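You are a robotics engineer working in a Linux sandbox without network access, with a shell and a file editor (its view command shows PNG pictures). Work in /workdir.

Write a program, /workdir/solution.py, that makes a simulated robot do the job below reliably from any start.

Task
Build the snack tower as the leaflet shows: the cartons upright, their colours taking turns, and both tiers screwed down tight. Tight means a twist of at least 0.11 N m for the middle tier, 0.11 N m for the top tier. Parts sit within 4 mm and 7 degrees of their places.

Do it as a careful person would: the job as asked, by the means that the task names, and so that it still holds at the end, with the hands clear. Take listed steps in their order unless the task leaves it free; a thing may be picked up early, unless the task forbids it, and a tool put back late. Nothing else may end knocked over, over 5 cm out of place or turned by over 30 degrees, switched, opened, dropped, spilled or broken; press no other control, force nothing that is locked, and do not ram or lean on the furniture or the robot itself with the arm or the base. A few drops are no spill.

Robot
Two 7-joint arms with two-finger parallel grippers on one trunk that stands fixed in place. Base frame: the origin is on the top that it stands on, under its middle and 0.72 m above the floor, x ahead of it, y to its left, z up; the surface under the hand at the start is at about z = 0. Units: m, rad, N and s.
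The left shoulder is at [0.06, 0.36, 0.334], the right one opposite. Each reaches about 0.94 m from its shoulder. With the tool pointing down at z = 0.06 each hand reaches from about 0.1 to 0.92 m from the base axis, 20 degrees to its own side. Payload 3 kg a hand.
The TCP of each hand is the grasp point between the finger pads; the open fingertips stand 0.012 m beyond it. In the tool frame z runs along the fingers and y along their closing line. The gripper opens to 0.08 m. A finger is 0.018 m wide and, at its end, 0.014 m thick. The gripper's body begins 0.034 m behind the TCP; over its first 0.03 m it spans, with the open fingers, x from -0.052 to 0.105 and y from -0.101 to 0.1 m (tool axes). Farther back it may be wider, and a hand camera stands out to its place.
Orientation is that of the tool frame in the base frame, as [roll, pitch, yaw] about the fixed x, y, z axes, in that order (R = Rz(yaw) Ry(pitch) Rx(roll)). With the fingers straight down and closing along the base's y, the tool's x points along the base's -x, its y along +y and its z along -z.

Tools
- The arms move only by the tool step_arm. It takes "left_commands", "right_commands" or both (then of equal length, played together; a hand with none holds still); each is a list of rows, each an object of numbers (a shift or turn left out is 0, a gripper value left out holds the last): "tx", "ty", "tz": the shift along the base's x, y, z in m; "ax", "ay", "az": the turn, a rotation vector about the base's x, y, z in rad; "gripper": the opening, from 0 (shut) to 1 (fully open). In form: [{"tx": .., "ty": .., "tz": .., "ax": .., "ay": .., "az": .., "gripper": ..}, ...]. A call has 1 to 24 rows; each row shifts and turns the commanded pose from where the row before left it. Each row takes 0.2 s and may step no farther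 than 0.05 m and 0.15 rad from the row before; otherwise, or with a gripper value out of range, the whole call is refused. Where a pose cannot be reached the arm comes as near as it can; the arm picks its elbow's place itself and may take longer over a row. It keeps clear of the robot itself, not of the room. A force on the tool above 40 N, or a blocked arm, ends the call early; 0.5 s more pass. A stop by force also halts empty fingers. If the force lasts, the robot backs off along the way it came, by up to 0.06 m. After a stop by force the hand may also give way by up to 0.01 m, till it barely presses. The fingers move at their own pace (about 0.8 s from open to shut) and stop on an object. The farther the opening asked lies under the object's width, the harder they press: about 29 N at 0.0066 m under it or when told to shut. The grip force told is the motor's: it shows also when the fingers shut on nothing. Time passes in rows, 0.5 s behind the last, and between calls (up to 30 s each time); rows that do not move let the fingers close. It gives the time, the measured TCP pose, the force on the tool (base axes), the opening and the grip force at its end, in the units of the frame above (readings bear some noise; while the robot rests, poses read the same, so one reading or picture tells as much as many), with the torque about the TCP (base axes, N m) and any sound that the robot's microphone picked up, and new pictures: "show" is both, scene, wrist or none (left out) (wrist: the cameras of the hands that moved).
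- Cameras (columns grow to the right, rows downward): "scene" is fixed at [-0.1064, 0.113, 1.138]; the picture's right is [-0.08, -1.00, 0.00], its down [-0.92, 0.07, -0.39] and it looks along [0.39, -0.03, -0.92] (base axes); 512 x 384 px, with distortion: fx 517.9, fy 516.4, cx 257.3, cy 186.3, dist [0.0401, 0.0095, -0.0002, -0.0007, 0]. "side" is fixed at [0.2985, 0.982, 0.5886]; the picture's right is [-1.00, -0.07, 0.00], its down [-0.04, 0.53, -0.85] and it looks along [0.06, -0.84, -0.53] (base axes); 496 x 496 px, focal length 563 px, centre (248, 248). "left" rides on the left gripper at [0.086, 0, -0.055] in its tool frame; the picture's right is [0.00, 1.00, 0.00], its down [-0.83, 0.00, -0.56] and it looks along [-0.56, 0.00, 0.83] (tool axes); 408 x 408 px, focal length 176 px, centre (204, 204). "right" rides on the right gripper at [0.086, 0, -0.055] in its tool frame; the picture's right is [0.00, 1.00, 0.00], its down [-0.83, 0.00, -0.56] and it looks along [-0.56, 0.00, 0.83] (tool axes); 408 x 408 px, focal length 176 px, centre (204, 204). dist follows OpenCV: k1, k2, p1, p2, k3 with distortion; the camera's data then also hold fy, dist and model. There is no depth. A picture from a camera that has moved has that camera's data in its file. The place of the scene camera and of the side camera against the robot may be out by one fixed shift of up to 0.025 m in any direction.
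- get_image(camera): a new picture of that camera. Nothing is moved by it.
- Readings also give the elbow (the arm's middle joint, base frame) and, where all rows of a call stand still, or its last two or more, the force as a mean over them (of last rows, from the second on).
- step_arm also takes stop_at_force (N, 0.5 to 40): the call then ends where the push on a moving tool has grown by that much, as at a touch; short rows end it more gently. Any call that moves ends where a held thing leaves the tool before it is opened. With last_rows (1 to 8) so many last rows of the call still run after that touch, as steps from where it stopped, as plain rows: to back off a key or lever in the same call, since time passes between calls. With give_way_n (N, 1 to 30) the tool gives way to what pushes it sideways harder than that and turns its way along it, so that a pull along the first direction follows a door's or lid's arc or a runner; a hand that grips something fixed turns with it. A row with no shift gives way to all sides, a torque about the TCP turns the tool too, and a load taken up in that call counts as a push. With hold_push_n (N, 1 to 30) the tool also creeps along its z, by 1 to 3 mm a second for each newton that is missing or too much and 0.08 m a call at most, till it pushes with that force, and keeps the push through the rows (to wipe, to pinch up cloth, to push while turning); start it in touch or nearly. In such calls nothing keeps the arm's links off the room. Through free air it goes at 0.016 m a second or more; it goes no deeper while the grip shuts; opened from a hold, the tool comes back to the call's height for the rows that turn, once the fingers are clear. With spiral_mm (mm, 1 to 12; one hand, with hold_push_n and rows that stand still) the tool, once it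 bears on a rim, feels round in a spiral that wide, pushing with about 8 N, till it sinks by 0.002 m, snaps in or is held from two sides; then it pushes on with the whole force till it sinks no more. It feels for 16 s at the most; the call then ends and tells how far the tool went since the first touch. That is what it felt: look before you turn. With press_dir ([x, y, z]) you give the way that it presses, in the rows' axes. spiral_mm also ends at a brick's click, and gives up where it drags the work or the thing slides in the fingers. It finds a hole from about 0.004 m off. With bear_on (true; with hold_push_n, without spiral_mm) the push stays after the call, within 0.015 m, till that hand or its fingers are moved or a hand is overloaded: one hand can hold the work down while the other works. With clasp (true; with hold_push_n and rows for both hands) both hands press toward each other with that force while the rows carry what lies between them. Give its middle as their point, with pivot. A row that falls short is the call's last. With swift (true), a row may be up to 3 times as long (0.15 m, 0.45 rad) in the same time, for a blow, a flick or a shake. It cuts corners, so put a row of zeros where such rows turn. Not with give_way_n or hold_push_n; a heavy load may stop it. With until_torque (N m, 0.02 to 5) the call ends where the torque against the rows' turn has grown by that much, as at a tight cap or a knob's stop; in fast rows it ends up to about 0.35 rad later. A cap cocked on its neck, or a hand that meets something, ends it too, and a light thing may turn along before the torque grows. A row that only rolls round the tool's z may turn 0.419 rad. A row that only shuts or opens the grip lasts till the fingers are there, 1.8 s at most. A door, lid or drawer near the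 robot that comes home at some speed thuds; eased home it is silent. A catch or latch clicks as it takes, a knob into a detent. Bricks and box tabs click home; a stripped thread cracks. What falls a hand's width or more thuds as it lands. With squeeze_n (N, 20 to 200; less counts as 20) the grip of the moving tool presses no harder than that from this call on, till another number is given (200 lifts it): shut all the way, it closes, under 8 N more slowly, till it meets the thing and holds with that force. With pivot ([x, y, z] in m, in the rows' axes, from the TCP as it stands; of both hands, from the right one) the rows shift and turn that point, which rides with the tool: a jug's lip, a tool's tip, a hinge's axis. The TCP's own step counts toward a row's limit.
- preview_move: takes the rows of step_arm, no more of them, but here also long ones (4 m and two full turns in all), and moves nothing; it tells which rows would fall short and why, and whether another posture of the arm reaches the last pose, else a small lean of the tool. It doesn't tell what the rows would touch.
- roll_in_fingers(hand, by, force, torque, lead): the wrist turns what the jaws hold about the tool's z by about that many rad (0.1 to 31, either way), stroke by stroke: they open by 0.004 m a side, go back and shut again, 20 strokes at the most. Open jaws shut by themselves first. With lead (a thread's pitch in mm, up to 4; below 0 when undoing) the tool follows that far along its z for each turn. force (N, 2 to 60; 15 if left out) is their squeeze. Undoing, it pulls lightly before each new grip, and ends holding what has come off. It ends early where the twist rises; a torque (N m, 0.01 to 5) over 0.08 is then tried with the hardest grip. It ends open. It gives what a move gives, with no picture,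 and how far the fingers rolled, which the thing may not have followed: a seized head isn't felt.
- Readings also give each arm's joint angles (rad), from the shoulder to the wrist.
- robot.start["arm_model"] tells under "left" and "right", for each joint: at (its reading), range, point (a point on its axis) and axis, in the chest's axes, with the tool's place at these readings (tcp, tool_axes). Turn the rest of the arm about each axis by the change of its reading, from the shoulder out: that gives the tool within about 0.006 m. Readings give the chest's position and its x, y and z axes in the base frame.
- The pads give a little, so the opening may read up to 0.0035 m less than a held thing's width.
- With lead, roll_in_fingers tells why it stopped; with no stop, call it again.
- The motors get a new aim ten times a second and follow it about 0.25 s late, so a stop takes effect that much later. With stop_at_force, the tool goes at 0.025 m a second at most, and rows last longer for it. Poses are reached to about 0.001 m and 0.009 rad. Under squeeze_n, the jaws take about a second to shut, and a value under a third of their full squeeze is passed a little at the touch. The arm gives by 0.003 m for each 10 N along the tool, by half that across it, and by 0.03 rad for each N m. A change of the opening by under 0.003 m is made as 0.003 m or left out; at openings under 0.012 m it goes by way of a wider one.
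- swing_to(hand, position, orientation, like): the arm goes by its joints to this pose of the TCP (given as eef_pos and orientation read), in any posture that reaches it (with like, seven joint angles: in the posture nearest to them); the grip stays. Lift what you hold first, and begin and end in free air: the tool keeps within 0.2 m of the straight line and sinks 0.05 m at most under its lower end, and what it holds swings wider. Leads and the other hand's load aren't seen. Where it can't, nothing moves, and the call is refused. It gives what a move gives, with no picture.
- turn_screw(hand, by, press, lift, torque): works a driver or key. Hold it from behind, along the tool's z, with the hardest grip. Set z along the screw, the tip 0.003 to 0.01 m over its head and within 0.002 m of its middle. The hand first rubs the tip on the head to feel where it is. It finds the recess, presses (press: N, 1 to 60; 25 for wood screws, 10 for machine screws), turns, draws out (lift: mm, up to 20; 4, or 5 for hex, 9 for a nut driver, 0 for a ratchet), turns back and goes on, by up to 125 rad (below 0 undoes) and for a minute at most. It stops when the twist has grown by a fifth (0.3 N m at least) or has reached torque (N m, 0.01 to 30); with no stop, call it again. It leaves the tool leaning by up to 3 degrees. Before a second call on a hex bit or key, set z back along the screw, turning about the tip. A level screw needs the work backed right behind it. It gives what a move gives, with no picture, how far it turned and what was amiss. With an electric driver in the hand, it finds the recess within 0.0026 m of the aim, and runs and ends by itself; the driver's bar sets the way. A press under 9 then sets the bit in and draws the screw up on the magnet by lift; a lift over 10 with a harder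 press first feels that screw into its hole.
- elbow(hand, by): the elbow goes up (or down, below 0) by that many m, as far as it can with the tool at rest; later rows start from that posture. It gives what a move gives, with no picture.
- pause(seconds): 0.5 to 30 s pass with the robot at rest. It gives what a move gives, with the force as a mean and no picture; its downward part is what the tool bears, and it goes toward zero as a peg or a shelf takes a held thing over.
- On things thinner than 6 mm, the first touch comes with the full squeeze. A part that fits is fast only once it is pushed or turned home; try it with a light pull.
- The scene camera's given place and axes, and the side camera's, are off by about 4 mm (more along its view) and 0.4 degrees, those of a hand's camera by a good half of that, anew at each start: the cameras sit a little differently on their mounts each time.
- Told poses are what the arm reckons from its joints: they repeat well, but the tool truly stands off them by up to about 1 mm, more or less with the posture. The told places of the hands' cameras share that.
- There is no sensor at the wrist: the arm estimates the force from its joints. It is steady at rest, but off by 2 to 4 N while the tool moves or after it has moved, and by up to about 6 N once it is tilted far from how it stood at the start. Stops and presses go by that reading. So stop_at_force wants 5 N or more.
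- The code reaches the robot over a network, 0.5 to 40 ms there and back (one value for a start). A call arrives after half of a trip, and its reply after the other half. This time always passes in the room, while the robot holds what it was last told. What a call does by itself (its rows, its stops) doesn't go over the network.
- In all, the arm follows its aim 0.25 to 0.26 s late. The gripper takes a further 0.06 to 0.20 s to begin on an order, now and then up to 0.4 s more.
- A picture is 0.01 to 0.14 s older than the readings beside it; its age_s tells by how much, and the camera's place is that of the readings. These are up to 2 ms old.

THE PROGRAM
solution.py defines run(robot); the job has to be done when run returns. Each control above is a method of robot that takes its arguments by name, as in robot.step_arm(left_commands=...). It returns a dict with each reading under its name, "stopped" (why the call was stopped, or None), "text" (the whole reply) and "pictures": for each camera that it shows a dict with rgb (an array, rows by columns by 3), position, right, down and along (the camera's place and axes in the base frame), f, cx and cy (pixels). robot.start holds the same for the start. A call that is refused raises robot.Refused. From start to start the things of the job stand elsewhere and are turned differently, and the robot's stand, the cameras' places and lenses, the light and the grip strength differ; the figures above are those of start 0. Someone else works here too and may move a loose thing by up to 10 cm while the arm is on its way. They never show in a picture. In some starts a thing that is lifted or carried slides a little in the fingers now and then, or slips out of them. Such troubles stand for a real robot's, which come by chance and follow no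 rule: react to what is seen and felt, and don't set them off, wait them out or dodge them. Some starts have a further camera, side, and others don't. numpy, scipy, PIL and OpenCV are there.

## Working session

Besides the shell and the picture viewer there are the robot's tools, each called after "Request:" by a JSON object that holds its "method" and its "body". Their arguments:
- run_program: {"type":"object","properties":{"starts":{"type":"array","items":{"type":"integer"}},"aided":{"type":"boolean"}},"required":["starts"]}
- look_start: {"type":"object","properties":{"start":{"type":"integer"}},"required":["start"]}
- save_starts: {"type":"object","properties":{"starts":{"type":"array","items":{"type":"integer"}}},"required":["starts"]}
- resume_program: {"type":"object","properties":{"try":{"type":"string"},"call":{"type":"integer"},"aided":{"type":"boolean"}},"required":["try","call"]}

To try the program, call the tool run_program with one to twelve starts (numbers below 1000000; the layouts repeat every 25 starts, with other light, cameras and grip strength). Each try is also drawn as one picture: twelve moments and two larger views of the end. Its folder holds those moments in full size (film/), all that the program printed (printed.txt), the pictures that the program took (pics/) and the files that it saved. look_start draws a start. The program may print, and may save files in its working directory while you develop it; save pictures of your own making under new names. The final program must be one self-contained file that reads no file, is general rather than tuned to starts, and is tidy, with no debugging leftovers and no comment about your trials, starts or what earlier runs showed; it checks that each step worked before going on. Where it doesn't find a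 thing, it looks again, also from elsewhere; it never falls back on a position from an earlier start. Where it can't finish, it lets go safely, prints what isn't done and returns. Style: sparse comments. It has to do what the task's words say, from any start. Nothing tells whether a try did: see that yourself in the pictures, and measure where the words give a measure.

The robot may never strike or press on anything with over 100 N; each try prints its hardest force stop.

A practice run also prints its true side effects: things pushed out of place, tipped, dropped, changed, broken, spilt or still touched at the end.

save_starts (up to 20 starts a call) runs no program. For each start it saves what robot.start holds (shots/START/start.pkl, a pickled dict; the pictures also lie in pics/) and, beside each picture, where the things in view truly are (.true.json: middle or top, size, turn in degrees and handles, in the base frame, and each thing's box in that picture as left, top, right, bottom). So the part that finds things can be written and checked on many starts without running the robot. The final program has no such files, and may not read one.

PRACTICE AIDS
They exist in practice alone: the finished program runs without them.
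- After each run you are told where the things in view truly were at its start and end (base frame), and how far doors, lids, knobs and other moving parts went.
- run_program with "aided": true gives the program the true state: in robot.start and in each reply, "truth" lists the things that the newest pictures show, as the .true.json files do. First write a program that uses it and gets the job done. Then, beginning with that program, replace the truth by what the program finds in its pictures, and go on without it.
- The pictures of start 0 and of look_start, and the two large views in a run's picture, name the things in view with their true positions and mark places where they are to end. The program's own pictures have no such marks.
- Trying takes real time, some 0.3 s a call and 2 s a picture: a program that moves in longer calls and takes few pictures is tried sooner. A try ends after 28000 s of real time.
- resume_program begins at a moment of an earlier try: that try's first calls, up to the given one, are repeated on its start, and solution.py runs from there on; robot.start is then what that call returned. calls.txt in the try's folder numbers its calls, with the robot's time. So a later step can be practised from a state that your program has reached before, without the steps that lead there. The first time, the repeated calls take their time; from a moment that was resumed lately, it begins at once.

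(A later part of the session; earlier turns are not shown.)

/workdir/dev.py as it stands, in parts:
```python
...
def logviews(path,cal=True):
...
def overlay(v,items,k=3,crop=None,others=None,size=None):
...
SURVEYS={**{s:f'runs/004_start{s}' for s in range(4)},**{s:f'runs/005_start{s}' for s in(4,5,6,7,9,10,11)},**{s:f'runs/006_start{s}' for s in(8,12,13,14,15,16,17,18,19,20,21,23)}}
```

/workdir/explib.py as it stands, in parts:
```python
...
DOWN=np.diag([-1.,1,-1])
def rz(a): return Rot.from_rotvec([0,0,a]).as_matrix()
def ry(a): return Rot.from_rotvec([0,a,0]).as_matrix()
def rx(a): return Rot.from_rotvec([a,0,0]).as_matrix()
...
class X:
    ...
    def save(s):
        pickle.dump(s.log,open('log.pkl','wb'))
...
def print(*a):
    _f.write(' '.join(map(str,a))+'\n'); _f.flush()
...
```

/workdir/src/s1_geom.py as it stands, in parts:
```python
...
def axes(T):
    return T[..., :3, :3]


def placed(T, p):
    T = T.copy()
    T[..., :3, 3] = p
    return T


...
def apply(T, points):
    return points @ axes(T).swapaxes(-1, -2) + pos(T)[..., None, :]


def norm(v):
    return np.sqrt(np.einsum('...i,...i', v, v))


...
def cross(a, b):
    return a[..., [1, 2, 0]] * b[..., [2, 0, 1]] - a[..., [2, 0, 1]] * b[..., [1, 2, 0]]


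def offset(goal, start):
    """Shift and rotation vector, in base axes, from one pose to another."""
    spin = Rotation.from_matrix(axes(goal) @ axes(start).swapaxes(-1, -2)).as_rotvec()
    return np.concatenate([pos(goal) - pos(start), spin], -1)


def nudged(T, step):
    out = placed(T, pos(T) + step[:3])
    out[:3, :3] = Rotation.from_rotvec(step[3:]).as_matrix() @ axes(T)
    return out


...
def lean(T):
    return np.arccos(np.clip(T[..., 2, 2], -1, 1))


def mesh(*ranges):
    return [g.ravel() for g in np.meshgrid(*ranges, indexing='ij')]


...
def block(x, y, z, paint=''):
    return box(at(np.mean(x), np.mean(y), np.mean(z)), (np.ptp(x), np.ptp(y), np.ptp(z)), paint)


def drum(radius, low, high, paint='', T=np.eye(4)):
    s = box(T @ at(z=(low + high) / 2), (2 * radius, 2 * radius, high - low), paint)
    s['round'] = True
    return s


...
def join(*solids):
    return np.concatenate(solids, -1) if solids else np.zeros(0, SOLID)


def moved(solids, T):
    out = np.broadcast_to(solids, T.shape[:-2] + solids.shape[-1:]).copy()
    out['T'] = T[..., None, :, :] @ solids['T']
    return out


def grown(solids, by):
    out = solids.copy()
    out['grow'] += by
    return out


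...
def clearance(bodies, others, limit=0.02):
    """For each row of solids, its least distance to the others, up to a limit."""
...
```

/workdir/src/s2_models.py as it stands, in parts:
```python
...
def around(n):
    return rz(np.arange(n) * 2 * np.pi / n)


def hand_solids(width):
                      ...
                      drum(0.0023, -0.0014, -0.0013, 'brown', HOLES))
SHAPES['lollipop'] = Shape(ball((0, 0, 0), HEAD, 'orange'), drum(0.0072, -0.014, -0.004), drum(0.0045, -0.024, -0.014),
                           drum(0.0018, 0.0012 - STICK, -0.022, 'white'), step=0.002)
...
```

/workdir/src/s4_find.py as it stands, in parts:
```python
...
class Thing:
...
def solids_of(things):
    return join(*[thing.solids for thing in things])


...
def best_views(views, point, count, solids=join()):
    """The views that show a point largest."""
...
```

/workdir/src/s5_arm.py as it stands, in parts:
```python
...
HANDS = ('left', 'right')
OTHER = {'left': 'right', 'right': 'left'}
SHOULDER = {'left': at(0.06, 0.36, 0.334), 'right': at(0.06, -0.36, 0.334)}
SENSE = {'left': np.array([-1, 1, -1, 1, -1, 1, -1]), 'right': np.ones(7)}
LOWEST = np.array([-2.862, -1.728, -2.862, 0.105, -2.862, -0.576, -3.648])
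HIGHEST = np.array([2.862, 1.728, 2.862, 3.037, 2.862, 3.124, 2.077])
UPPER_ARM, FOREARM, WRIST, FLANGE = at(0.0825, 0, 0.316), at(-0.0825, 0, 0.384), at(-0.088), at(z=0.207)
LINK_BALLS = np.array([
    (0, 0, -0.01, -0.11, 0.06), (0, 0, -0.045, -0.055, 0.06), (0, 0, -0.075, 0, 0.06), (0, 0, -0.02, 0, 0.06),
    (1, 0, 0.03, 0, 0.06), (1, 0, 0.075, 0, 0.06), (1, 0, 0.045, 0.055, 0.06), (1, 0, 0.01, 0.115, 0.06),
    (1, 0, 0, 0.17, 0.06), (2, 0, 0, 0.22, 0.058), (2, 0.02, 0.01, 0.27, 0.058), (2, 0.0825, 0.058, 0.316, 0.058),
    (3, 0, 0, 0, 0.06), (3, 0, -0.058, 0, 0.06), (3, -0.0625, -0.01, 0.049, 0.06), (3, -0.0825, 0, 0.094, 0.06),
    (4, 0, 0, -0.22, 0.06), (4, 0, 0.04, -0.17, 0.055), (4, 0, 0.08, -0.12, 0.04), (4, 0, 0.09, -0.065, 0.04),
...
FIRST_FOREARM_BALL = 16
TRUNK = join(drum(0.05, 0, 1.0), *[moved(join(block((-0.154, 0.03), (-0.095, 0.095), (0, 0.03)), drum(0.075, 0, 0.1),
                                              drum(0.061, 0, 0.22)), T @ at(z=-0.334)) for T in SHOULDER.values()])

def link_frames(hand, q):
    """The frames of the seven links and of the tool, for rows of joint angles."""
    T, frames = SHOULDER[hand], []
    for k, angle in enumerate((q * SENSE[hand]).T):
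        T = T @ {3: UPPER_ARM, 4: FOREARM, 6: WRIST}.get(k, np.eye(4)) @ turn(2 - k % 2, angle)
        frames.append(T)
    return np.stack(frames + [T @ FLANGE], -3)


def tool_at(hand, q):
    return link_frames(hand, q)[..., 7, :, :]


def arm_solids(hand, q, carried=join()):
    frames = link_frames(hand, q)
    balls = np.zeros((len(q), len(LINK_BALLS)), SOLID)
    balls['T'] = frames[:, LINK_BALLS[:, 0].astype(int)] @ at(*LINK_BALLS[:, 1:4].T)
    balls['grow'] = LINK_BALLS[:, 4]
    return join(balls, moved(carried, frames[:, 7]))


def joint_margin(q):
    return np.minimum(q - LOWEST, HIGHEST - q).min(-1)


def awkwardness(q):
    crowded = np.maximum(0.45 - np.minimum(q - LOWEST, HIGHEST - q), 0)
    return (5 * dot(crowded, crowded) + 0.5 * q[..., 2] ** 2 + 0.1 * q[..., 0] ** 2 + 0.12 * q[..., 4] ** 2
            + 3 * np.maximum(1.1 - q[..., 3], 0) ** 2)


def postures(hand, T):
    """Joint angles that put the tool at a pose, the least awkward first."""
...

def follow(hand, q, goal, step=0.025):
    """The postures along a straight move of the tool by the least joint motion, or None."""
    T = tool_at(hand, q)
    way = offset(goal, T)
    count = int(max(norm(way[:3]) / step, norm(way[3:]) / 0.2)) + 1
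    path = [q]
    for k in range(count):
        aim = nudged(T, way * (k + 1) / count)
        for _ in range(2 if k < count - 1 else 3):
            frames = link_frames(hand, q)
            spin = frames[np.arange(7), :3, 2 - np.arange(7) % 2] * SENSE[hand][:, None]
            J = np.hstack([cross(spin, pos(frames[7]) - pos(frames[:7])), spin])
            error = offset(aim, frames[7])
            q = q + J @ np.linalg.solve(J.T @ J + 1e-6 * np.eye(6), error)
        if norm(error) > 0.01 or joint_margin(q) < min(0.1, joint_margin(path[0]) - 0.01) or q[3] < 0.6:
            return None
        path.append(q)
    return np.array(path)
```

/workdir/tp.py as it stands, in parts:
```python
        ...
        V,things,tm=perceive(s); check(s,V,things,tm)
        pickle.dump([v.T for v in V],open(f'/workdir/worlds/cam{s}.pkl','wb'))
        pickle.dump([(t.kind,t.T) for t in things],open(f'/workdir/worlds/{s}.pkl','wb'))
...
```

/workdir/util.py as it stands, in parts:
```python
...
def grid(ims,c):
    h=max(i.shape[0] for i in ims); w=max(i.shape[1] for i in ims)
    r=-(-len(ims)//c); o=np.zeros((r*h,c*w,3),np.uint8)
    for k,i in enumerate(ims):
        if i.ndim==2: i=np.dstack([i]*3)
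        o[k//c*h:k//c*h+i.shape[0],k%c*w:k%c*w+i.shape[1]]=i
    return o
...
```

View /workdir/v/a.png

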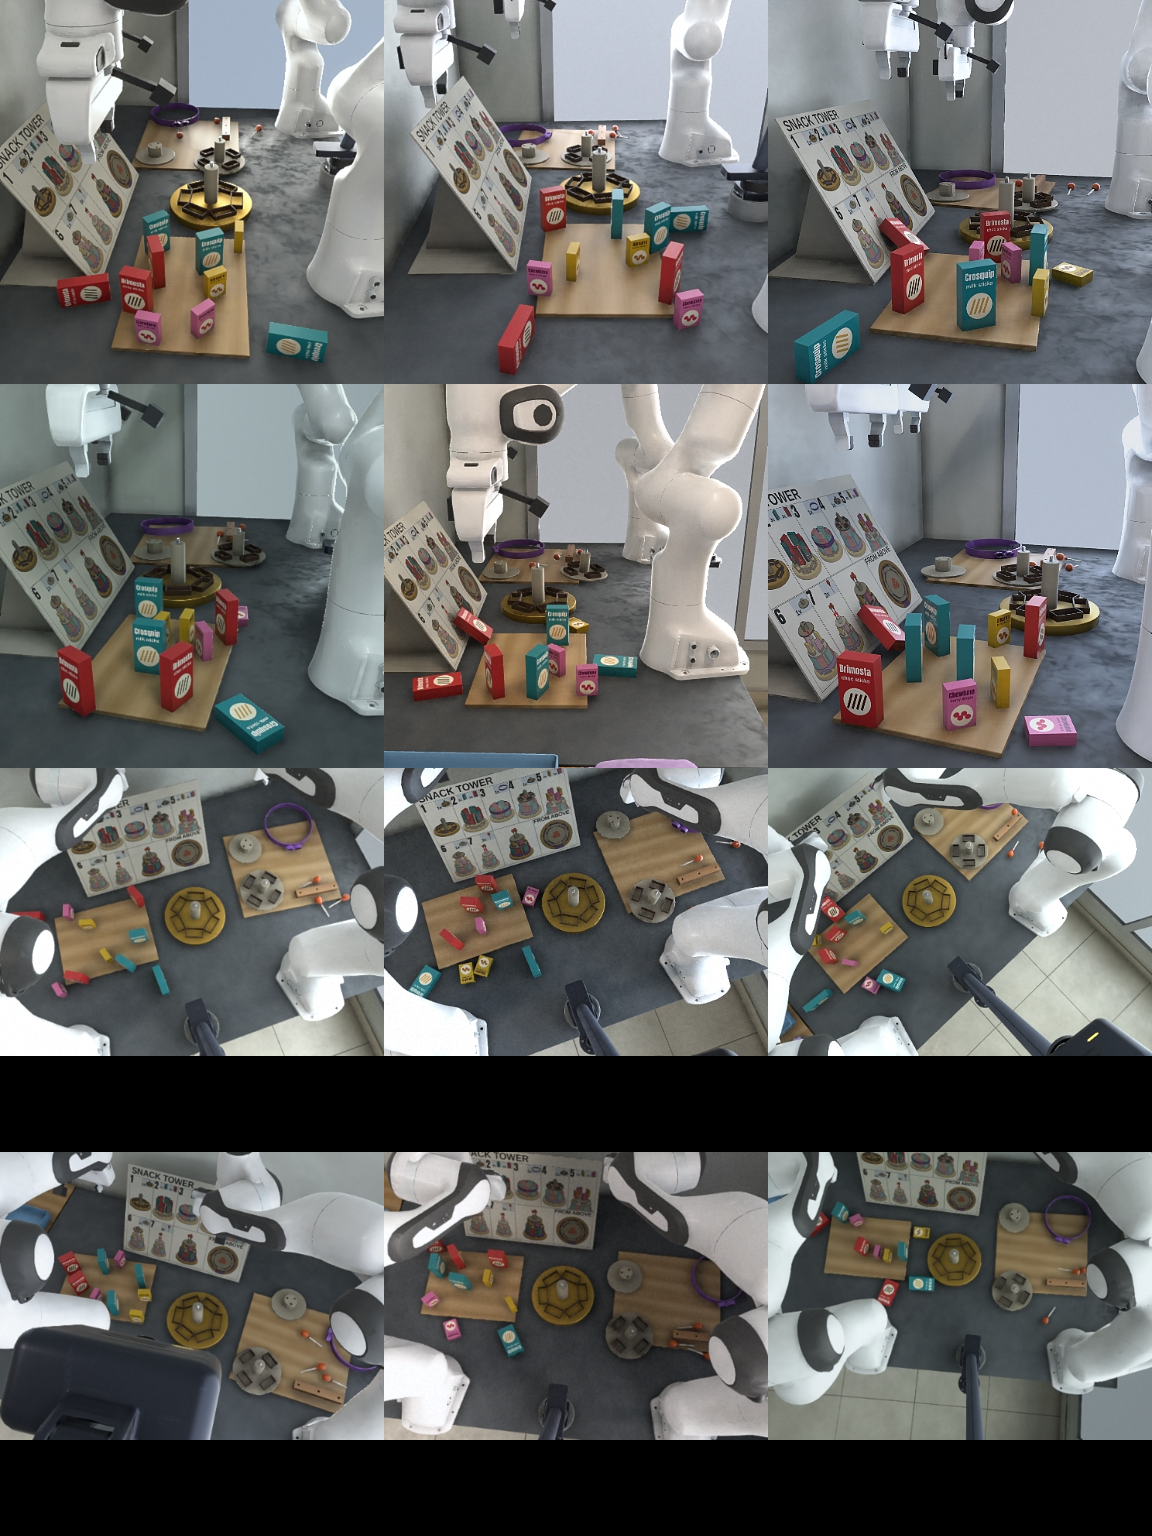

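```bash
cd /workdir && python - <<'E'
s=open('src/s5_arm.py').read()
a=s.index('TRUNK = join'); b=s.index('def link_frames')
s=s[:a]+'''POLE = join(drum(0.05, 0, 1.0), block((0, 0.09), (-0.025, 0.025), (0, 0.2)), block((-0.1, 0.07), (-0.15, 0.15), (0.75, 1)))
FOOT = {hand: moved(join(block((-0.154, 0.03), (-0.095, 0.095), (0, 0.03)), drum(0.075, 0, 0.1), drum(0.063, 0, 0.39)),
                    T @ at(z=-0.334)) for hand, T in SHOULDER.items()}
PARKED = np.array([0, -0.45, 0, 2.25, 0, 1.34, 0])


'''+s[b:]
open('src/s5_arm.py','w').write(s)
E
cat > src/s6_plan.py <<'E'


# ---------------------------------------------------------------- grasps

# The tool's pose in a thing's frame, the width between the pads, and how poor a hold it is.
GRASP = np.dtype([('T', float, (4, 4)), ('width', float), ('cost', float)])
FROM_PAD = DOWN @ at(z=-0.003)
PAD_POINTS = np.stack(mesh(np.linspace(-0.0075, 0.0075, 6), [0], np.linspace(-0.0045, 0.0105, 6)), 1)


def grasp_rows(kind, T, width, cost):
    rows = np.zeros(len(T), GRASP)
    rows['T'], rows['width'], rows['cost'] = T, width, cost
    rows = rows[rows['cost'] < 4]
    return rows[clearance(moved(hand_solids(width)[6:], rows['T']), SHAPES[kind].solids) > 0.007]


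def carton_grasps(kind):
    found = []
    for frame in (np.eye(4), rz(np.pi / 2), rx(np.pi / 2), rx(-np.pi / 2)):
        half = np.abs(CARTONS[kind] @ axes(frame)) / 2
        if half[1] > 0.03:
            continue
        spots = [h - np.array([0.011, 0.006] if h > 0.015 else [0.006, 0.002]) for h in half[::2]]
        x, z, pitch = mesh(*[np.r_[0, s, -s] for s in spots], np.arange(-180, 180, 10) * DEG)
        local = at(x, 0, z) @ ry(pitch) @ FROM_PAD
        bearing = np.clip((half - np.abs(apply(local, PAD_POINTS))).min(2) / 0.003 + 0.5, 0, 1).mean(1)
        T = frame @ local
        out_of_sight = np.maximum(T[:, 2, 0], 0)
        found.append(grasp_rows(kind, T, 2 * half[1], 2 * (1 - bearing) + 9 * (bearing < 0.5) + 15 * np.abs(x) + out_of_sight))
    return np.concatenate(found)


def post_grasps(kind, width, heights):
    z, pitch = mesh(heights, np.arange(-50, 51, 10) * DEG)
    return grasp_rows(kind, at(z=z) @ ry(pitch) @ FROM_PAD, width, np.abs(pitch) + 50 * (z - heights[0]))


def hoop_grasps():
    yaw, pitch, flip = mesh(np.arange(-140, 141, 10) * DEG, np.arange(-30, 31, 15) * DEG, [0, np.pi])
    T = rz(yaw) @ at(0, HOOP_RADIUS, HOOP_HEIGHT - 0.001) @ ry(pitch) @ rz(flip) @ FROM_PAD
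    return grasp_rows('hoop', T, 0.002, 2 * np.abs(pitch))


def lollipop_grasps():
    skew, pitch, aside = mesh(np.arange(-30, 31, 15) * DEG, np.arange(-30, 91, 10) * DEG, [0.0015, 0.0035])
    T = rx(skew) @ ry(-pitch) @ FROM_PAD
    T = T @ at(*(aside[:, None] * np.array([0, 0, -1])).T)
    return grasp_rows('lollipop', T, 2 * HEAD, 3 * np.abs(skew) + 4 * np.maximum(T[:, 2, 0] + 0.2, 0) + 100 * aside)


GRASPS = {kind: carton_grasps(kind) for kind in CARTONS}
GRASPS.update(middle=post_grasps('middle', 0.03, [0.051]), top=post_grasps('top', 0.04, [0.023, 0.028]),
              hoop=hoop_grasps(), lollipop=lollipop_grasps())
SYMMETRY = {kind: around({'hoop': 1, 'middle': 12, 'top': 12, 'lollipop': 24}.get(kind, 2)) for kind in GRASPS}


# ---------------------------------------------------------------- planning

BACK_OFF, HOVER = 0.035, 0.085
SHUT_HAND = join(hand_solids(0)[:6], grown(hand_solids(0)[6:], 0.003))


def hand_at(T, width):
    """The hand's solids, with some room to spare round its body, for poses and openings."""
    solids = moved(SHUT_HAND, T)
    spread = (T[..., :3, 1] * np.asarray(width)[..., None] / 2)[..., None, :]
    solids['T'][..., :3, :3, 3] += spread
    solids['T'][..., 3:6, :3, 3] -= spread
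    return solids


def raised(T, by):
    return at(z=by) @ T


def room_solids(left_edge):
    return join(block((-1, 1), (-1.5, 1.5), (-0.2, 0)), block((0.705, 1), (-1.5, 1.5), (0, 1.5)), POLE,
                block((-1, 1), (left_edge + 0.02, 1.5), (0, 0.35)), block((-1, 1), (-1.5, left_edge - TABLE_WIDTH), (0, 1.5)))


class Space:
    """What one arm has to keep clear of."""

    def __init__(self, hand, solids, other_q=PARKED):
        self.hand = hand
        self.solids = join(solids, FOOT[OTHER[hand]], grown(arm_solids(OTHER[hand], other_q[None], SHUT_HAND)[0], 0.02))

    def room(self, q, carried, limit=0.02):
        arm = arm_solids(self.hand, q, carried)
        arm['grow'][:, :len(LINK_BALLS)] += 0.006
        return np.minimum(clearance(arm[:, 8:], self.solids, limit),
                          clearance(arm[:, FIRST_FOREARM_BALL:], grown(FOOT[self.hand], 0.008), limit))

    def line(self, q, goals, carried, least=0.001):
        """The posture after straight moves through some poses, if the arm can make them without a touch."""
        path = q[None]
        for goal in goals:
            leg = follow(self.hand, path[-1], goal, 0.035)
            if leg is None:
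                return None
            path = np.vstack([path, leg[1:]])
        return path[-1] if self.room(path[1:], carried, least + 0.001).min() >= least else None

    def swings(self, a, b, carried, least):
        q = np.linspace(a, b, int(np.abs((b - a) * [1, 1, 1, 1, 0.5, 0.5, 0.3]).max() / 0.04) + 3)
        return self.room(q[1:-1], carried, least + 0.001).min() >= least

    def route(self, start, end, carried):
        """Postures to swing through from one to another, or None."""
        least = min(0.02, self.room(np.array([start, end]), carried).min() - 0.003)
        if self.swings(start, end, carried, least):
            return [end]
        above = [[leg[-1] for by in (0.06, 0.14, 0.24) for leg in [follow(self.hand, q, raised(tool_at(self.hand, q), by), 0.05)]
                  if leg is not None] for q in (start, (start + end) / 2, end)]
        for q, others in zip((start, (start + end) / 2, end), above):
            others += [np.r_[q[0], PARKED[1:6], q[6]], np.r_[q[0], PARKED[1:4], q[4:]]]
        ways = [[start] + [q for q in way if q is not None] + [end] for way in itertools.product(*[[None] + a for a in above])]
        known = {}
        for way in sorted(ways, key=lambda way: (np.abs(np.diff(way, axis=0)).max(1) + 0.5).sum()):
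            for a, b in zip(way, way[1:]):
                if (id(a), id(b)) not in known:
                    known[id(a), id(b)] = self.swings(a, b, carried, least)
                if not known[id(a), id(b)]:
                    break
            else:
                return way[1:]
        return None


class Visit:
    """A hand at a thing: the thing's pose, the grasp, the play beside each pad, and the postures above it."""

    def __init__(self, hand, T, grasp, play, empty_q, laden_q):
        self.hand, self.T, self.grasp, self.play, self.empty_q, self.laden_q = hand, T, grasp, play, empty_q, laden_q


class Station:
    """The costs of holding a thing at some poses, by hand, pose and grasp; checked only as far as needed."""

    def __init__(self, kind, poses, solids, plays, costs=0.0, most_tilt=95 * DEG):
        self.kind, self.grasps, self.plays = kind, GRASPS[kind], plays
        self.solids = join(solids, *FOOT.values())
        self.spaces = [Space(hand, solids) for hand in HANDS]
        self.poses = (poses[:, None] @ SYMMETRY[kind]).reshape(-1, 4, 4)
        along = apply(placed(self.poses, 0), self.grasps['T'][:, :3, 2])
        tilt = np.arccos(np.clip(-along[..., 2], -1, 1))
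        wrist = apply(self.poses, pos(self.grasps['T'])) - FLANGE[2, 3] * along
        reach = np.array([norm(wrist - pos(SHOULDER[hand])) for hand in HANDS])
        self.cost = 0.6 * tilt ** 2 + 6 * (reach - 0.48) ** 2
        self.cost += np.repeat(costs + np.zeros(len(poses)), len(SYMMETRY[kind]))[:, None]
        self.cost[(tilt > most_tilt) | (reach < 0.25) | (reach > 0.79)] = np.inf
        self.play, self.visits = np.zeros(tilt.shape), {}
        self.best = self.cost.min(1)

    def fit_hand(self, p, g):
        tools, width = self.poses[p] @ self.grasps['T'][g], self.grasps['width'][g]
        room = np.zeros((len(self.plays), len(p)))
        for k, play in enumerate(self.plays):
            wanted = room[k - 1] >= self.plays[k - 1] if k else np.ones(len(p), bool)
            room[k, wanted] = clearance(hand_at(tools[wanted], width[wanted] + 2 * play), self.solids, min(play, 0.005))
        self.play[p, g], room = np.array(self.plays)[room.argmax(0)], room.max(0)
        self.cost[:, p, g] += np.where(room < 0.0008, np.inf, 2 * (np.maximum(0.004 - room, 0) / 0.003) ** 2)
        self.best[:, np.unique(g)] = self.cost[:, :, np.unique(g)].min(1)

    def fit_arm(self, h, p, g):
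        space, grasp, play = self.spaces[h], self.grasps[g], self.play[p, g]
        T, fingers = self.poses[p] @ grasp['T'], hand_at(np.eye(4), grasp['width'] + 2 * play)
        load = moved(SHAPES[self.kind].solids, inv(grasp['T']))
        options = postures(space.hand, T)[:16]
        options = options[space.room(options, fingers[6:], 0.003) > 0] if len(options) else options
        extra = np.inf
        for q in options[:7:3]:
            back = T @ at(z=-BACK_OFF)
            empty_q = space.line(q, [back, raised(back, HOVER)], fingers)
            laden_q = None if empty_q is None else space.line(q, [raised(T, lift_for(self.kind))], fingers)
            if laden_q is not None and space.room(laden_q[None], load)[0] > 0.002:
                self.visits[h, p, g] = Visit(space.hand, self.poses[p], grasp, play, empty_q, laden_q)
                extra = max(awkwardness(q) - 0.7, 0)
                break
        self.cost[h, p, g] += extra
        self.best[h, g] = self.cost[h, :, g].min()

    def settled(self, h, g, elsewhere):
        """The best visit with this hand and grasp if it is fully checked; else checks some more."""
        p = self.cost[h, :, g].argmin()
        if not self.play[p, g]:
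            near = np.argsort((self.best + elsewhere).min(0))[:300]
            total = np.where(self.play[:, near] > 0, np.inf, (self.cost[:, :, near] + elsewhere[:, None, near]).min(0))
            total[p, near == g] = -1
            order = np.argsort(total, axis=None)[:min(300, np.isfinite(total).sum())]
            self.fit_hand(order // len(near), near[order % len(near)])
        elif (h, p, g) in self.visits:
            return self.visits[h, p, g]
        else:
            self.fit_arm(h, p, g)
        return None

    def ban(self, T):
        self.cost[:, (np.abs(self.poses[:, :3, 2:] - T[:3, 2:]) < 0.001).all((1, 2))] = np.inf
        self.best = self.cost.min(1)


def lift_for(kind):
    return 0.11


def best_carry(source, target, most=np.inf):
    """The cheapest pair of visits that takes a thing from one station to another, with its cost."""
    for _ in range(1500):
        total = source.best + target.best + source.grasps['cost']
        h, g = np.unravel_index(total.argmin(), total.shape)
        if not total[h, g] < most:
            break
        pick = source.settled(h, g, target.best + source.grasps['cost'])
        put = pick and target.settled(h, g, source.best + source.grasps['cost'])
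        if put:
            return pick, put, total[h, g]
    return None
E
cat > t1.py <<'E'
import time; t0=time.time()
from dev import *
print(time.time()-t0,{k:len(v) for k,v in GRASPS.items()})
print(tool_at('left',PARKED))
for s in [int(a) for a in sys.argv[1:]] or sorted(SURVEYS):
    W=[Thing(k,T) for k,T in pickle.load(open(f'worlds/{s}.pkl','rb'))]
    base=W[1]; room=room_solids(W[8].T[1,3]); o=[]
    mid=base.T@at(z=BASE_SEAT); top=mid@at(z=MIDDLE_SEAT)
    for t in W:
        if t.kind not in GRASPS: continue
        sol=join(room,solids_of([u for u in W if u is not t]))
        t0=time.time()
        a=Station(t.kind,t.T[None],sol,(.003,.008))
        c=best_carry(a,a)
        if not c or c[2]>3 or time.time()-t0>.5: o.append(f"{t.kind}({t.T[0,3]:.2f},{t.T[1,3]:.2f}) {'NONE' if not c else '%s %.1f'%(c[0].hand[0],c[2])} {time.time()-t0:.1f}s;")
    print(s,*o,flush=True)
E
export OMP_NUM_THREADS=1; python t1.py
```

```text
0.7033281326293945 {'red': 908, 'teal': 908, 'pink': 2790, 'yellow': 2790, 'middle': 11, 'top': 22, 'hoop': 290, 'lollipop': 126}
[[-1.      0.      0.0016  0.4779]
 [ 0.      1.      0.      0.36  ]
 [-0.0016  0.     -1.      0.4407]
 [ 0.      0.      0.      1.    ]]
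0 lollipop(0.19,-0.31) NONE 0.1s; lollipop(0.32,-0.34) NONE 0.1s;
1 lollipop(0.25,-0.49) NONE 0.1s; lollipop(0.32,-0.52) NONE 0.1s; lollipop(0.23,-0.58) NONE 0.1s;
2 pink(0.31,0.15) NONE 0.1s; lollipop(0.15,-0.52) NONE 0.0s; lollipop(0.21,-0.51) r 8.0 0.1s;
3 yellow(0.34,0.30) NONE 0.1s; lollipop(0.28,-0.26) NONE 0.1s; lollipop(0.33,-0.31) NONE 0.1s; lollipop(0.26,-0.38) NONE 0.1s; teal(0.23,0.50) NONE 0.2s;
4 teal(0.19,0.42) NONE 0.0s; red(0.52,0.51) NONE 0.1s; pink(0.24,0.52) l 3.8 0.2s; lollipop(0.35,-0.28) l 4.4 0.1s; lollipop(0.28,-0.33) NONE 0.1s;
5 pink(0.21,0.41) NONE 0.1s; lollipop(0.24,-0.33) NONE 0.1s; lollipop(0.33,-0.30) NONE 0.1s; lollipop(0.27,-0.40) l 3.1 0.1s;
6 teal(0.23,0.40) NONE 0.1s; pink(0.33,0.20) NONE 0.1s; yellow(0.21,0.28) NONE 0.1s; yellow(0.22,0.23) NONE 0.3s; lollipop(0.17,-0.42) NONE 0.0s; lollipop(0.32,-0.51) NONE 0.1s; lollipop(0.40,0.22) NONE 0.1s;
7 teal(0.17,0.20) r 3.3 0.0s; lollipop(0.22,-0.43) NONE 0.1s; lollipop(0.17,-0.54) r 5.4 0.2s;
8 pink(0.25,0.41) l 4.9 0.2s; lollipop(0.27,-0.35) NONE 0.1s; lollipop(0.39,-0.44) NONE 0.1s; lollipop(0.31,-0.49) NONE 0.0s;
9 teal(0.19,0.27) NONE 0.0s; lollipop(0.29,-0.45) NONE 0.0s; lollipop(0.31,-0.38) NONE 0.1s;
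10 pink(0.21,0.37) NONE 0.2s; lollipop(0.27,-0.43) NONE 0.1s;
11 yellow(0.28,0.45) NONE 0.2s; lollipop(0.23,-0.37) NONE 0.1s; lollipop(0.29,-0.40) NONE 0.1s; teal(0.19,0.27) NONE 0.0s;
12 hoop(0.53,-0.27) NONE 0.5s; lollipop(0.17,-0.31) l 6.9 0.1s; lollipop(0.22,-0.38) l 3.7 0.0s; lollipop(0.30,-0.25) NONE 0.1s;
13 teal(0.24,0.20) r 3.6 0.1s; red(0.20,0.31) r 3.1 0.1s; lollipop(0.15,-0.25) NONE 0.0s; lollipop(0.34,-0.38) l 6.9 0.2s;
14 yellow(0.27,0.31) NONE 0.1s; lollipop(0.23,-0.44) NONE 0.0s; lollipop(0.37,-0.41) NONE 0.1s;
15 red(0.48,0.33) NONE 0.0s; yellow(0.24,0.39) NONE 0.1s; lollipop(0.23,-0.29) NONE 0.1s; lollipop(0.17,-0.33) NONE 0.1s;
16 pink(0.26,0.42) NONE 0.2s; lollipop(0.27,-0.48) NONE 0.1s; lollipop(0.23,-0.42) NONE 0.1s; lollipop(0.23,-0.33) NONE 0.1s;
17 pink(0.50,0.27) l 3.2 0.1s; lollipop(0.29,-0.37) NONE 0.1s; lollipop(0.23,-0.46) r 3.3 0.1s; yellow(0.27,0.49) NONE 0.3s;
18 lollipop(0.47,-0.37) NONE 0.1s; lollipop(0.24,-0.53) NONE 0.1s;
19 pink(0.30,0.41) NONE 0.2s; pink(0.49,0.45) NONE 0.1s; lollipop(0.22,-0.32) NONE 0.1s;
20 red(0.18,0.28) NONE 0.0s; lollipop(0.21,-0.29) NONE 0.1s; lollipop(0.31,-0.40) NONE 0.1s;
21 teal(0.20,0.34) NONE 0.0s; red(0.15,0.45) NONE 0.0s; red(0.31,0.56) NONE 0.2s; lollipop(0.17,-0.42) NONE 0.0s; lollipop(0.31,-0.34) NONE 0.1s; lollipop(0.31,-0.31) NONE 0.1s;
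23 pink(0.21,0.44) NONE 0.1s; lollipop(0.23,-0.32) l 4.0 0.1s;
```

```bash
cd /workdir && cat > t2.py <<'E'
from dev import *
for tilt in (0,15,30):
  print('tilt',tilt)
  for z in (.01,.06,.12,.18):
    o=[]
    for r in np.arange(.12,.36,.03):
        Q=[postures('right',at(.06+r,-.36,z)@ry(tilt*DEG)@rz(y)@DOWN) for y in np.arange(8)*np.pi/4]
        Q=[q[0] for q in Q if len(q)]
        if Q:
            q=min(Q,key=awkwardness); o.append(f'{r:.2f}:{len(Q)} a{awkwardness(q):.1f} q3{q[2]:.1f} q5{q[4]:.1f} q6{q[5]:.1f}|')
        else: o.append(f'{r:.2f}:-|')
    print(z,*o)
st=pickle.load(open('runs/006_start8/start.pkl','rb'))
print([j['range'] for j in st['arm_model']['right']['joints']] if 'joints' in st['arm_model']['right'] else st['arm_model']['right'].keys())
E
export OMP_NUM_THREADS=1; python t2.py
```

```text
tilt 0
0.01 0.12:-| 0.15:8 a1.8 q3-0.1 q52.7 q60.1| 0.18:8 a1.2 q3-0.2 q52.5 q60.1| 0.21:8 a0.9 q3-0.0 q52.4 q60.0| 0.24:8 a0.7 q3-0.1 q5-2.1 q6-0.0| 0.27:8 a0.6 q30.1 q51.8 q6-0.1| 0.30:8 a0.4 q30.0 q51.4 q6-0.0| 0.33:8 a0.3 q3-0.0 q51.0 q60.0|
0.06 0.12:-| 0.15:-| 0.18:8 a1.5 q30.7 q52.5 q6-0.1| 0.21:8 a1.3 q30.7 q52.5 q6-0.2| 0.24:8 a1.2 q3-0.7 q5-2.5 q6-0.3| 0.27:8 a1.2 q30.7 q52.5 q6-0.3| 0.30:8 a1.3 q3-0.7 q5-2.5 q6-0.4| 0.33:8 a0.6 q3-0.1 q50.1 q60.1|
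0.12 0.12:-| 0.15:-| 0.18:8 a2.6 q31.0 q5-2.6 q6-0.4| 0.21:8 a2.8 q31.3 q5-2.5 q6-0.5| 0.24:8 a2.9 q3-1.5 q5-2.6 q6-0.5| 0.27:-| 0.30:8 a2.0 q3-1.5 q5-1.4 q61.0| 0.33:8 a1.2 q31.1 q50.6 q60.4|
0.18 0.12:-| 0.15:-| 0.18:-| 0.21:-| 0.24:-| 0.27:-| 0.30:8 a1.6 q3-1.2 q5-1.2 q61.2| 0.33:8 a0.7 q3-0.5 q5-0.4 q60.6|
tilt 15
0.01 0.12:8 a1.1 q3-0.4 q5-2.4 q6-0.1| 0.15:8 a1.0 q3-0.4 q5-2.4 q6-0.2| 0.18:8 a1.1 q3-0.5 q5-2.4 q6-0.3| 0.21:8 a1.3 q30.5 q52.5 q6-0.4| 0.24:8 a0.8 q3-0.5 q50.9 q60.3| 0.27:8 a0.5 q30.0 q5-0.0 q60.2| 0.30:8 a0.2 q30.0 q5-0.0 q60.3| 0.33:8 a0.1 q30.0 q5-0.0 q60.4|
0.06 0.12:8 a2.0 q30.8 q52.5 q6-0.3| 0.15:8 a1.8 q3-0.8 q5-2.5 q6-0.4| 0.18:8 a1.9 q3-0.8 q5-2.6 q6-0.5| 0.21:-| 0.24:8 a2.0 q31.4 q5-1.4 q61.1| 0.27:8 a1.6 q31.3 q5-0.5 q60.5| 0.30:8 a0.3 q30.0 q5-0.0 q60.5| 0.33:8 a0.1 q30.0 q5-0.0 q60.5|
0.12 0.12:-| 0.15:-| 0.18:-| 0.21:-| 0.24:2 a2.5 q3-1.6 q5-1.4 q61.7| 0.27:8 a1.4 q3-1.2 q5-0.7 q60.8| 0.30:8 a0.4 q3-0.0 q5-0.0 q60.7| 0.33:8 a0.2 q3-0.0 q5-0.0 q60.7|
0.18 0.12:-| 0.15:-| 0.18:-| 0.21:-| 0.24:8 a1.6 q3-1.3 q5-1.0 q61.5| 0.27:8 a0.8 q3-0.6 q5-0.3 q61.0| 0.30:8 a0.3 q3-0.0 q5-0.0 q60.9| 0.33:8 a0.1 q3-0.0 q5-0.0 q60.9|
tilt 30
0.01 0.12:8 a1.8 q3-0.4 q5-2.7 q6-0.5| 0.15:-| 0.18:8 a1.2 q30.9 q5-0.9 q60.7| 0.21:8 a0.5 q30.0 q5-0.0 q60.5| 0.24:8 a0.3 q30.0 q5-0.0 q60.6| 0.27:8 a0.1 q30.0 q5-0.0 q60.6| 0.30:8 a0.0 q30.0 q5-0.0 q60.7| 0.33:8 a0.0 q30.0 q5-0.0 q60.7|
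0.06 0.12:-| 0.15:-| 0.18:8 a2.0 q3-1.3 q51.3 q61.5| 0.21:8 a1.7 q3-1.4 q51.2 q61.3| 0.24:8 a0.4 q30.0 q5-0.0 q60.7| 0.27:8 a0.2 q30.0 q5-0.0 q60.8| 0.30:8 a0.0 q30.0 q5-0.0 q60.8| 0.33:8 a0.0 q30.0 q5-0.0 q60.8|
0.12 0.12:-| 0.15:-| 0.18:-| 0.21:8 a1.6 q31.3 q50.7 q61.1| 0.24:8 a0.4 q3-0.0 q5-0.0 q60.9| 0.27:8 a0.2 q3-0.0 q5-0.0 q61.0| 0.30:8 a0.4 q3-0.8 q5-0.0 q61.0| 0.33:8 a0.0 q30.0 q5-0.0 q61.0|
0.18 0.12:-| 0.15:-| 0.18:8 a1.8 q31.3 q50.9 q61.8| 0.21:8 a0.9 q3-0.8 q5-0.4 q61.3| 0.24:8 a0.3 q3-0.0 q5-0.0 q61.2| 0.27:8 a0.1 q3-0.0 q5-0.0 q61.2| 0.30:8 a0.0 q3-0.0 q5-0.0 q61.2| 0.33:8 a0.0 q3-0.0 q5-0.0 q61.2|
dict_keys(['at', 'range', 'point', 'axis', 'slides', 'tcp', 'tool_axes'])
```

```bash
cd /workdir && python - <<'E'
s=open('src/s5_arm.py').read()
a=s.index('def follow')
s=s[:a]+'''def jacobian(hand, q, aim):
    frames = link_frames(hand, q)
    spin = frames[np.arange(7), :3, 2 - np.arange(7) % 2] * SENSE[hand][:, None]
    return np.hstack([cross(spin, pos(frames[7]) - pos(frames[:7])), spin]), offset(aim, frames[7])


def follow(hand, q, goal, step=0.02):
    """The postures along a straight move of the tool by the least joint motion, or None."""
    T = tool_at(hand, q)
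    way = offset(goal, T)
    count = int(max(norm(way[:3]) / step, norm(way[3:]) / 0.2)) + 1
    path = [q]
    for k in range(count):
        aim = nudged(T, way * (k + 1) / count)
        for _ in range(2 if k < count - 1 else 3):
            J, error = jacobian(hand, q, aim)
            q = q + J @ np.linalg.solve(J.T @ J + 1e-6 * np.eye(6), error)
        cramped = joint_margin(q) < min(0.09, joint_margin(path[0]) - 0.01) or q[3] < 0.6
        if cramped or norm(error) > 0.01 or np.abs(q - path[-1]).max() > 0.35:
            return None
        path.append(q)
    return np.array(path)


def eased(hand, start, goal):
    """A posture near another that brings the tool close to a pose, leaning it where the joints ask for that."""
    q, weight = start, 1 / np.array([0.01, 0.01, 0.005, 0.1, 0.1, 0.1]) ** 2
    for _ in range(8):
        J, error = jacobian(hand, q, goal)
        back = np.clip(q, LOWEST + 0.2, HIGHEST - 0.2) - q
        step = np.linalg.solve(J * weight @ J.T + np.diag(4 + 600 * (back != 0)), J * weight @ error + 4 * (start - q) + 600 * back)
        q = np.clip(q + step / max(1, np.abs(step).max() / 0.3), LOWEST + 0.1, HIGHEST - 0.1)
        if np.abs(step).max() < 0.02:
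            break
    return q
'''
open('src/s5_arm.py','w').write(s)

s=open('src/s6_plan.py').read()
a=s.index('def lollipop_grasps'); b=s.index('# ---------------------------------------------------------------- planning')
s=s[:a]+'''def lollipop_grasps(T):
    yaw, pitch, high = mesh(np.arange(0, 360, 5) * DEG, np.arange(-60, 61, 10) * DEG, [0.003, 0.0055])
    rise = 0.009 * (np.cos(pitch) + np.abs(np.sin(pitch))) - HEAD + high
    G = inv(T) @ at(*pos(T)) @ at(z=rise) @ rz(yaw) @ ry(pitch) @ FROM_PAD
    skew = np.abs(G[:, 2, 1])
    return grasp_rows('lollipop', G, 2 * HEAD, 5 * skew ** 2 + 9 * (skew > 0.48) + (rise / 0.0055) ** 2)


GRASPS = {kind: carton_grasps(kind) for kind in CARTONS}
GRASPS.update(middle=post_grasps('middle', 0.03, [0.051]), top=post_grasps('top', 0.04, [0.023, 0.028]), hoop=hoop_grasps())


def alike(kind, poses):
    """Poses together with all those in which the thing looks the same."""
    count = {'hoop': 1, 'middle': 12, 'top': 12, 'lollipop': 24}.get(kind, 2)
    return (poses[..., None, :, :] @ around(count)).reshape(-1, 4, 4)


'''+s[b:]
s=s.replace("BACK_OFF, HOVER = 0.035, 0.085","HOVER = 0.09")
a=s.index('    def route'); b=s.index("        ways = [[start]")
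s=s[:a]+'''    def hover(self, q, carried):
        """A posture above this one that a single swing joins to it, or None."""
        T = tool_at(self.hand, q)
        for goal in (raised(T, HOVER), raised(T, HOVER / 3) @ at(z=-HOVER)):
            above = eased(self.hand, q, goal)
            if self.swings(q, above, carried, 0.002) and self.room(above[None], carried)[0] > 0.008:
                return above
        return None

    def route(self, start, end, carried):
        """Postures to swing through from one to another, or None."""
        least = min(0.02, self.room(np.array([start, end]), carried, 0.03).min() - 0.003)
        if self.swings(start, end, carried, least):
            return [end]
        above = [[eased(self.hand, q, raised(tool_at(self.hand, q), by)) for by in (0.06, 0.14, 0.24)]
                 + [np.r_[q[0], PARKED[1:6], q[6]]] for q in (start, (start + end) / 2, end)]
'''+s[b:]
a=s.index('class Visit')
s=s[:a]+'''class Visit:
    """A hand at a thing: the thing's pose, the grasp, the play beside each pad and the arm's postures."""

    def __init__(self, hand, kind, T, grasp, play):
        self.hand, self.T, self.grasp, self.opening = hand, T, grasp, grasp['width'] + 2 * play
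        self.load = moved(SHAPES[kind].solids, inv(grasp['T']))
        self.lift = 0.04 if kind == 'lollipop' and lean(T) < 0.3 else 0.026
        backs = np.arange(0.015, 0.051, 0.005)
        free = clearance(moved(block((-0.01, 0.01), (-0.03, 0.03), (-0.03, 0.012)), at(z=-backs)), self.load) > 0.004
        self.back = at(z=-backs[free.argmax() if free.any() else -1])
        self.q = self.empty_hover = self.laden_hover = None

    def reach(self, space):
        """Looks for a posture from which the arm can leave, both with the thing and without."""
        T, fingers = self.T @ self.grasp['T'], hand_at(np.eye(4), self.opening)
        options = postures(self.hand, T)[:30]
        options = options[space.room(options, fingers[6:], 0.003) > 0.001] if len(options) else options
        for _ in range(3):
            if not len(options):
                break
            self.q, options = options[0], options[np.abs(options - options[0]).max(1) > 0.4]
            ends = space.line(self.q, T @ self.back, fingers), space.line(self.q, raised(T, self.lift), fingers)
            if ends[0] is not None and ends[1] is not None:
                self.empty_hover, self.laden_hover = space.hover(ends[0], fingers), space.hover(ends[1], join(fingers, self.load))
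                if self.empty_hover is not None and self.laden_hover is not None:
                    return True
        return False


class Station:
    """The costs of holding a thing at some poses, by hand, pose and grasp; checked only as far as needed."""

    def __init__(self, kind, grasps, poses, solids, plays, costs=0.0):
        self.kind, self.grasps, self.poses, self.plays = kind, grasps, poses, plays
        self.solids = join(solids, *FOOT.values())
        self.spaces = [Space(hand, solids) for hand in HANDS]
        along = apply(placed(poses, 0), grasps['T'][:, :3, 2])
        tilt = np.arccos(np.clip(-along[..., 2], -1, 1))
        wrist = apply(poses, pos(grasps['T'])) - FLANGE[2, 3] * along
        reach = np.array([norm(wrist - pos(SHOULDER[hand])) for hand in HANDS])
        self.cost = 0.6 * tilt ** 2 + 6 * (reach - 0.48) ** 2 + 8 * np.maximum(0.32 - reach, 0) + costs
        self.cost[(tilt > 95 * DEG) | (reach < 0.16) | (reach > 0.79)] = np.inf
        self.play, self.visits = np.zeros(tilt.shape), {}
        self.best = self.cost.min(1)

'''+s[s.index('    def fit_hand'):s.index('    def fit_arm')]+'''    def fit_arm(self, h, p, g):
        visit = self.visits[h, p, g] = Visit(HANDS[h], self.kind, self.poses[p], self.grasps[g], self.play[p, g])
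        self.cost[h, p, g] += max(awkwardness(visit.q) - 1, 0) if visit.reach(self.spaces[h]) else np.inf
        self.best[h, g] = self.cost[h, :, g].min()

'''+s[s.index('    def settled'):s.index('def lift_for')]+s[s.index('def best_carry'):]
a=s.index('    def line'); b=s.index('    def swings')
s=s[:a]+'''    def line(self, q, goal, carried):
        """The posture after a straight move to a pose, if the arm can make it without a touch."""
        path = follow(self.hand, q, goal)
        return path[-1] if path is not None and self.room(path[1:], carried, 0.002).min() > 0.0005 else None

'''+s[b:]
s=s.replace(" + 15 * np.abs(x) + out_of_sight))"," + 15 * np.abs(x)))").replace("        out_of_sight = np.maximum(T[:, 2, 0], 0)\n","")
open('src/s6_plan.py','w').write(s)
E
cat > t1.py <<'E'
import time; t0=time.time()
from dev import *
for s in [int(a) for a in sys.argv[1:]] or sorted(SURVEYS):
    W=[Thing(k,T) for k,T in pickle.load(open(f'worlds/{s}.pkl','rb'))]
    base=W[1]; room=room_solids(W[8].T[1,3]); o=[]
    left=[t for t in W if t.kind in GRASPS or t.kind=='lollipop']
    for rnd in range(3):
      for t in list(left):
        sol=join(room,solids_of([u for u in W if u is not t]))
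        t0=time.time()
        a=Station(t.kind,lollipop_grasps(t.T),t.T[None],sol,(.003,.008)) if t.kind=='lollipop' else Station(t.kind,GRASPS[t.kind],alike(t.kind,t.T),sol,(.003,.008))
        c=best_carry(a,a)
        if c and (c[2]<4 or rnd==2): left.remove(t); W.remove(t)
        if rnd==2 or time.time()-t0>1: o.append(f"{t.kind}({t.T[0,3]:.2f},{t.T[1,3]:.2f}) {'NONE' if not c else '%s %.1f'%(c[0].hand[0],c[2])} {time.time()-t0:.1f}s;")
    print(s,*o,flush=True)
E
export OMP_NUM_THREADS=1; python t1.py
```

```text
0 lollipop(0.32,-0.34) NONE 0.0s;
1 lollipop(0.32,-0.52) NONE 0.0s;
2 lollipop(0.15,-0.52) NONE 0.0s;
3 lollipop(0.28,-0.26) NONE 0.0s; lollipop(0.33,-0.31) NONE 0.0s; lollipop(0.26,-0.38) NONE 0.0s;
4 lollipop(0.28,-0.33) NONE 0.0s;
5 lollipop(0.24,-0.33) NONE 0.0s;
6 lollipop(0.17,-0.42) r 4.9 0.1s;
7
8 lollipop(0.27,-0.35) NONE 0.0s; lollipop(0.31,-0.49) NONE 0.0s;
9 lollipop(0.31,-0.38) NONE 0.0s;
10 lollipop(0.27,-0.43) NONE 0.0s;
11 lollipop(0.23,-0.37) NONE 0.0s; lollipop(0.29,-0.40) NONE 0.0s; teal(0.19,0.27) r 5.1 0.1s;
12 hoop(0.53,-0.27) NONE 1.1s; hoop(0.53,-0.27) NONE 1.0s; lollipop(0.30,-0.25) NONE 0.0s;
13
14
15 red(0.48,0.33) NONE 0.0s; lollipop(0.23,-0.29) NONE 0.0s; lollipop(0.17,-0.33) NONE 0.0s;
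16 lollipop(0.27,-0.48) NONE 0.0s; lollipop(0.23,-0.42) NONE 0.0s; lollipop(0.23,-0.33) l 4.6 0.0s;
17 lollipop(0.29,-0.37) NONE 0.0s;
18 lollipop(0.24,-0.53) NONE 0.0s;
19 lollipop(0.22,-0.32) NONE 0.0s;
20 lollipop(0.21,-0.29) NONE 0.0s;
21 lollipop(0.17,-0.42) NONE 0.0s; lollipop(0.31,-0.34) NONE 0.0s; lollipop(0.31,-0.31) NONE 0.0s;
23
```

```bash
cd /workdir && cat > t2.py <<'E'
from dev import *
ims=[]
for s,x,y in [(0,.32,-.34),(1,.32,-.52),(3,.28,-.26),(3,.33,-.31),(3,.26,-.38),(4,.28,-.33),(5,.24,-.33),(8,.27,-.35),(9,.31,-.38),(10,.27,-.43),(11,.23,-.37),(11,.29,-.40),(12,.3,-.25),(15,.23,-.29),(15,.17,-.33),(16,.27,-.48),(16,.23,-.42),(19,.22,-.32),(20,.21,-.29),(21,.31,-.34),(21,.17,-.42),(15,.48,.33),(12,.53,-.27),(8,.31,-.49)]:
    W=[Thing(k,T) for k,T in pickle.load(open(f'worlds/{s}.pkl','rb'))]; V=logviews(SURVEYS[s])
    for v,T in zip(V,pickle.load(open(f'worlds/cam{s}.pkl','rb'))): v.T=T
    t=min([t for t in W if t.kind in GRASPS or t.kind=='lollipop'],key=lambda t:norm(pos(t.T)[:2]-(x,y)))
    v=best_views(V,pos(t.T),1,solids_of([u for u in W if u is not t]))[0]
    im=overlay(v,[(t.shape,t.T)],k=4,crop=26,size=200); cv2.putText(im,f'{s} {x} {y}',(2,12),0,.45,(255,255,0)); ims.append(im)
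    print(s,x,y,[(u.kind,round(c*1000,1)) for u in W if u is not t for c in [clearance(t.solids[None,:1],u.solids)[0]] if c<.015], 'rel holder',(pos(inv(W[5].T)@t.T)*1000).round(0),(inv(W[5].T)@t.T)[:3,2].round(1))
save('a',grid(ims,6))
E
export OMP_NUM_THREADS=1; python t2.py
```

```text
0 0.32 -0.34 [('holder', np.float64(6.8)), ('parts board', np.float64(1.0))] rel holder [ 29. -52.  11.] [-0.1  1.   0.2]
1 0.32 -0.52 [('holder', np.float64(12.3)), ('parts board', np.float64(0.9))] rel holder [ 35. -13.  11.] [ 0.2 -1.   0.1]
3 0.28 -0.26 [('holder', np.float64(1.6)), ('parts board', np.float64(1.0))] rel holder [-12.  82.  11.] [0.7 0.6 0.3]
3 0.33 -0.31 [('holder', np.float64(7.1)), ('parts board', np.float64(0.2))] rel holder [30. 30. 12.] [-0.1 -1.   0.1]
3 0.26 -0.38 [('holder', np.float64(12.1)), ('parts board', np.float64(0.7))] rel holder [-35. -42.  12.] [-0.2 -1.   0.1]
4 0.28 -0.33 [('holder', np.float64(8.2)), ('parts board', np.float64(1.8))] rel holder [-31.  -8.  13.] [-0.2  1.   0.2]
5 0.24 -0.33 [('parts board', np.float64(10.2))] rel holder [-60.  60.   3.] [0.3 0.9 0.1]
8 0.27 -0.35 [('holder', np.float64(8.5)), ('parts board', np.float64(1.0))] rel holder [-31.  45.  11.] [-0.1 -1.   0.1]
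9 0.31 -0.38 [('holder', np.float64(8.6)), ('parts board', np.float64(2.0))] rel holder [-31.   9.  12.] [0.3 0.9 0.3]
10 0.27 -0.43 [('holder', np.float64(4.3)), ('parts board', np.float64(0.5))] rel holder [-9. 85. 11.] [0.8 0.5 0.3]
11 0.23 -0.37 [('holder', np.float64(11.3)), ('parts board', np.float64(3.2))] rel holder [-34.  17.  10.] [ 0.3 -0.9  0.3]
11 0.29 -0.4 [('holder', np.float64(3.6)), ('parts board', np.float64(-1.2))] rel holder [ 26. -10.  11.] [ 0.1 -1.   0.1]
12 0.3 -0.25 [('holder', np.float64(5.6)), ('parts board', np.float64(0.5))] rel holder [28. 38. 12.] [0.  1.  0.1]
15 0.23 -0.29 [('holder', np.float64(3.0)), ('parts board', np.float64(-1.0))] rel holder [-26.  -4.  11.] [-0.1 -1.   0.1]
15 0.17 -0.33 [] rel holder [-88. -45.   3.] [-0.2  1.   0.2]
16 0.27 -0.48 [('holder', np.float64(11.1)), ('parts board', np.float64(4.2))] rel holder [ -1. -92.   4.] [0.8 0.5 0.4]
16 0.23 -0.42 [('parts board', np.float64(-0.0))] rel holder [-38. -32.  10.] [ 0.1 -0.9  0.3]
19 0.22 -0.32 [('parts board', np.float64(14.7))] rel holder [-65.  38.   2.] [-0.  -1.   0.2]
20 0.21 -0.29 [('parts board', np.float64(14.0))] rel holder [-63.  75.   1.] [-0.2  1.   0.1]
21 0.31 -0.34 [('holder', np.float64(9.1)), ('parts board', np.float64(-0.1)), ('lollipop', np.float64(14.2))] rel holder [32.  7. 12.] [-0.   1.   0.1]
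21 0.17 -0.42 [] rel holder [-123.  -57.    1.] [-0.3 -0.9  0.2]
15 0.48 0.33 [('leaflet', np.float64(2.6)), ('carton board', np.float64(1.9))] rel holder [220. 623.   5.] [ 0.1 -1.   0. ]Traceback (most recent call last):
  File "/workdir/t2.py", line 7, in <module>
    v=best_views(V,pos(t.T),1,solids_of([u for u in W if u is not t]))[0]
      ~~~~~~~~~~~~~~~~~~~~~~~~~~~~~~~~~~~~~~~~~~~~~~~~~~~~~~~~~~~~~~~~^^^
IndexError: list index out of range
```

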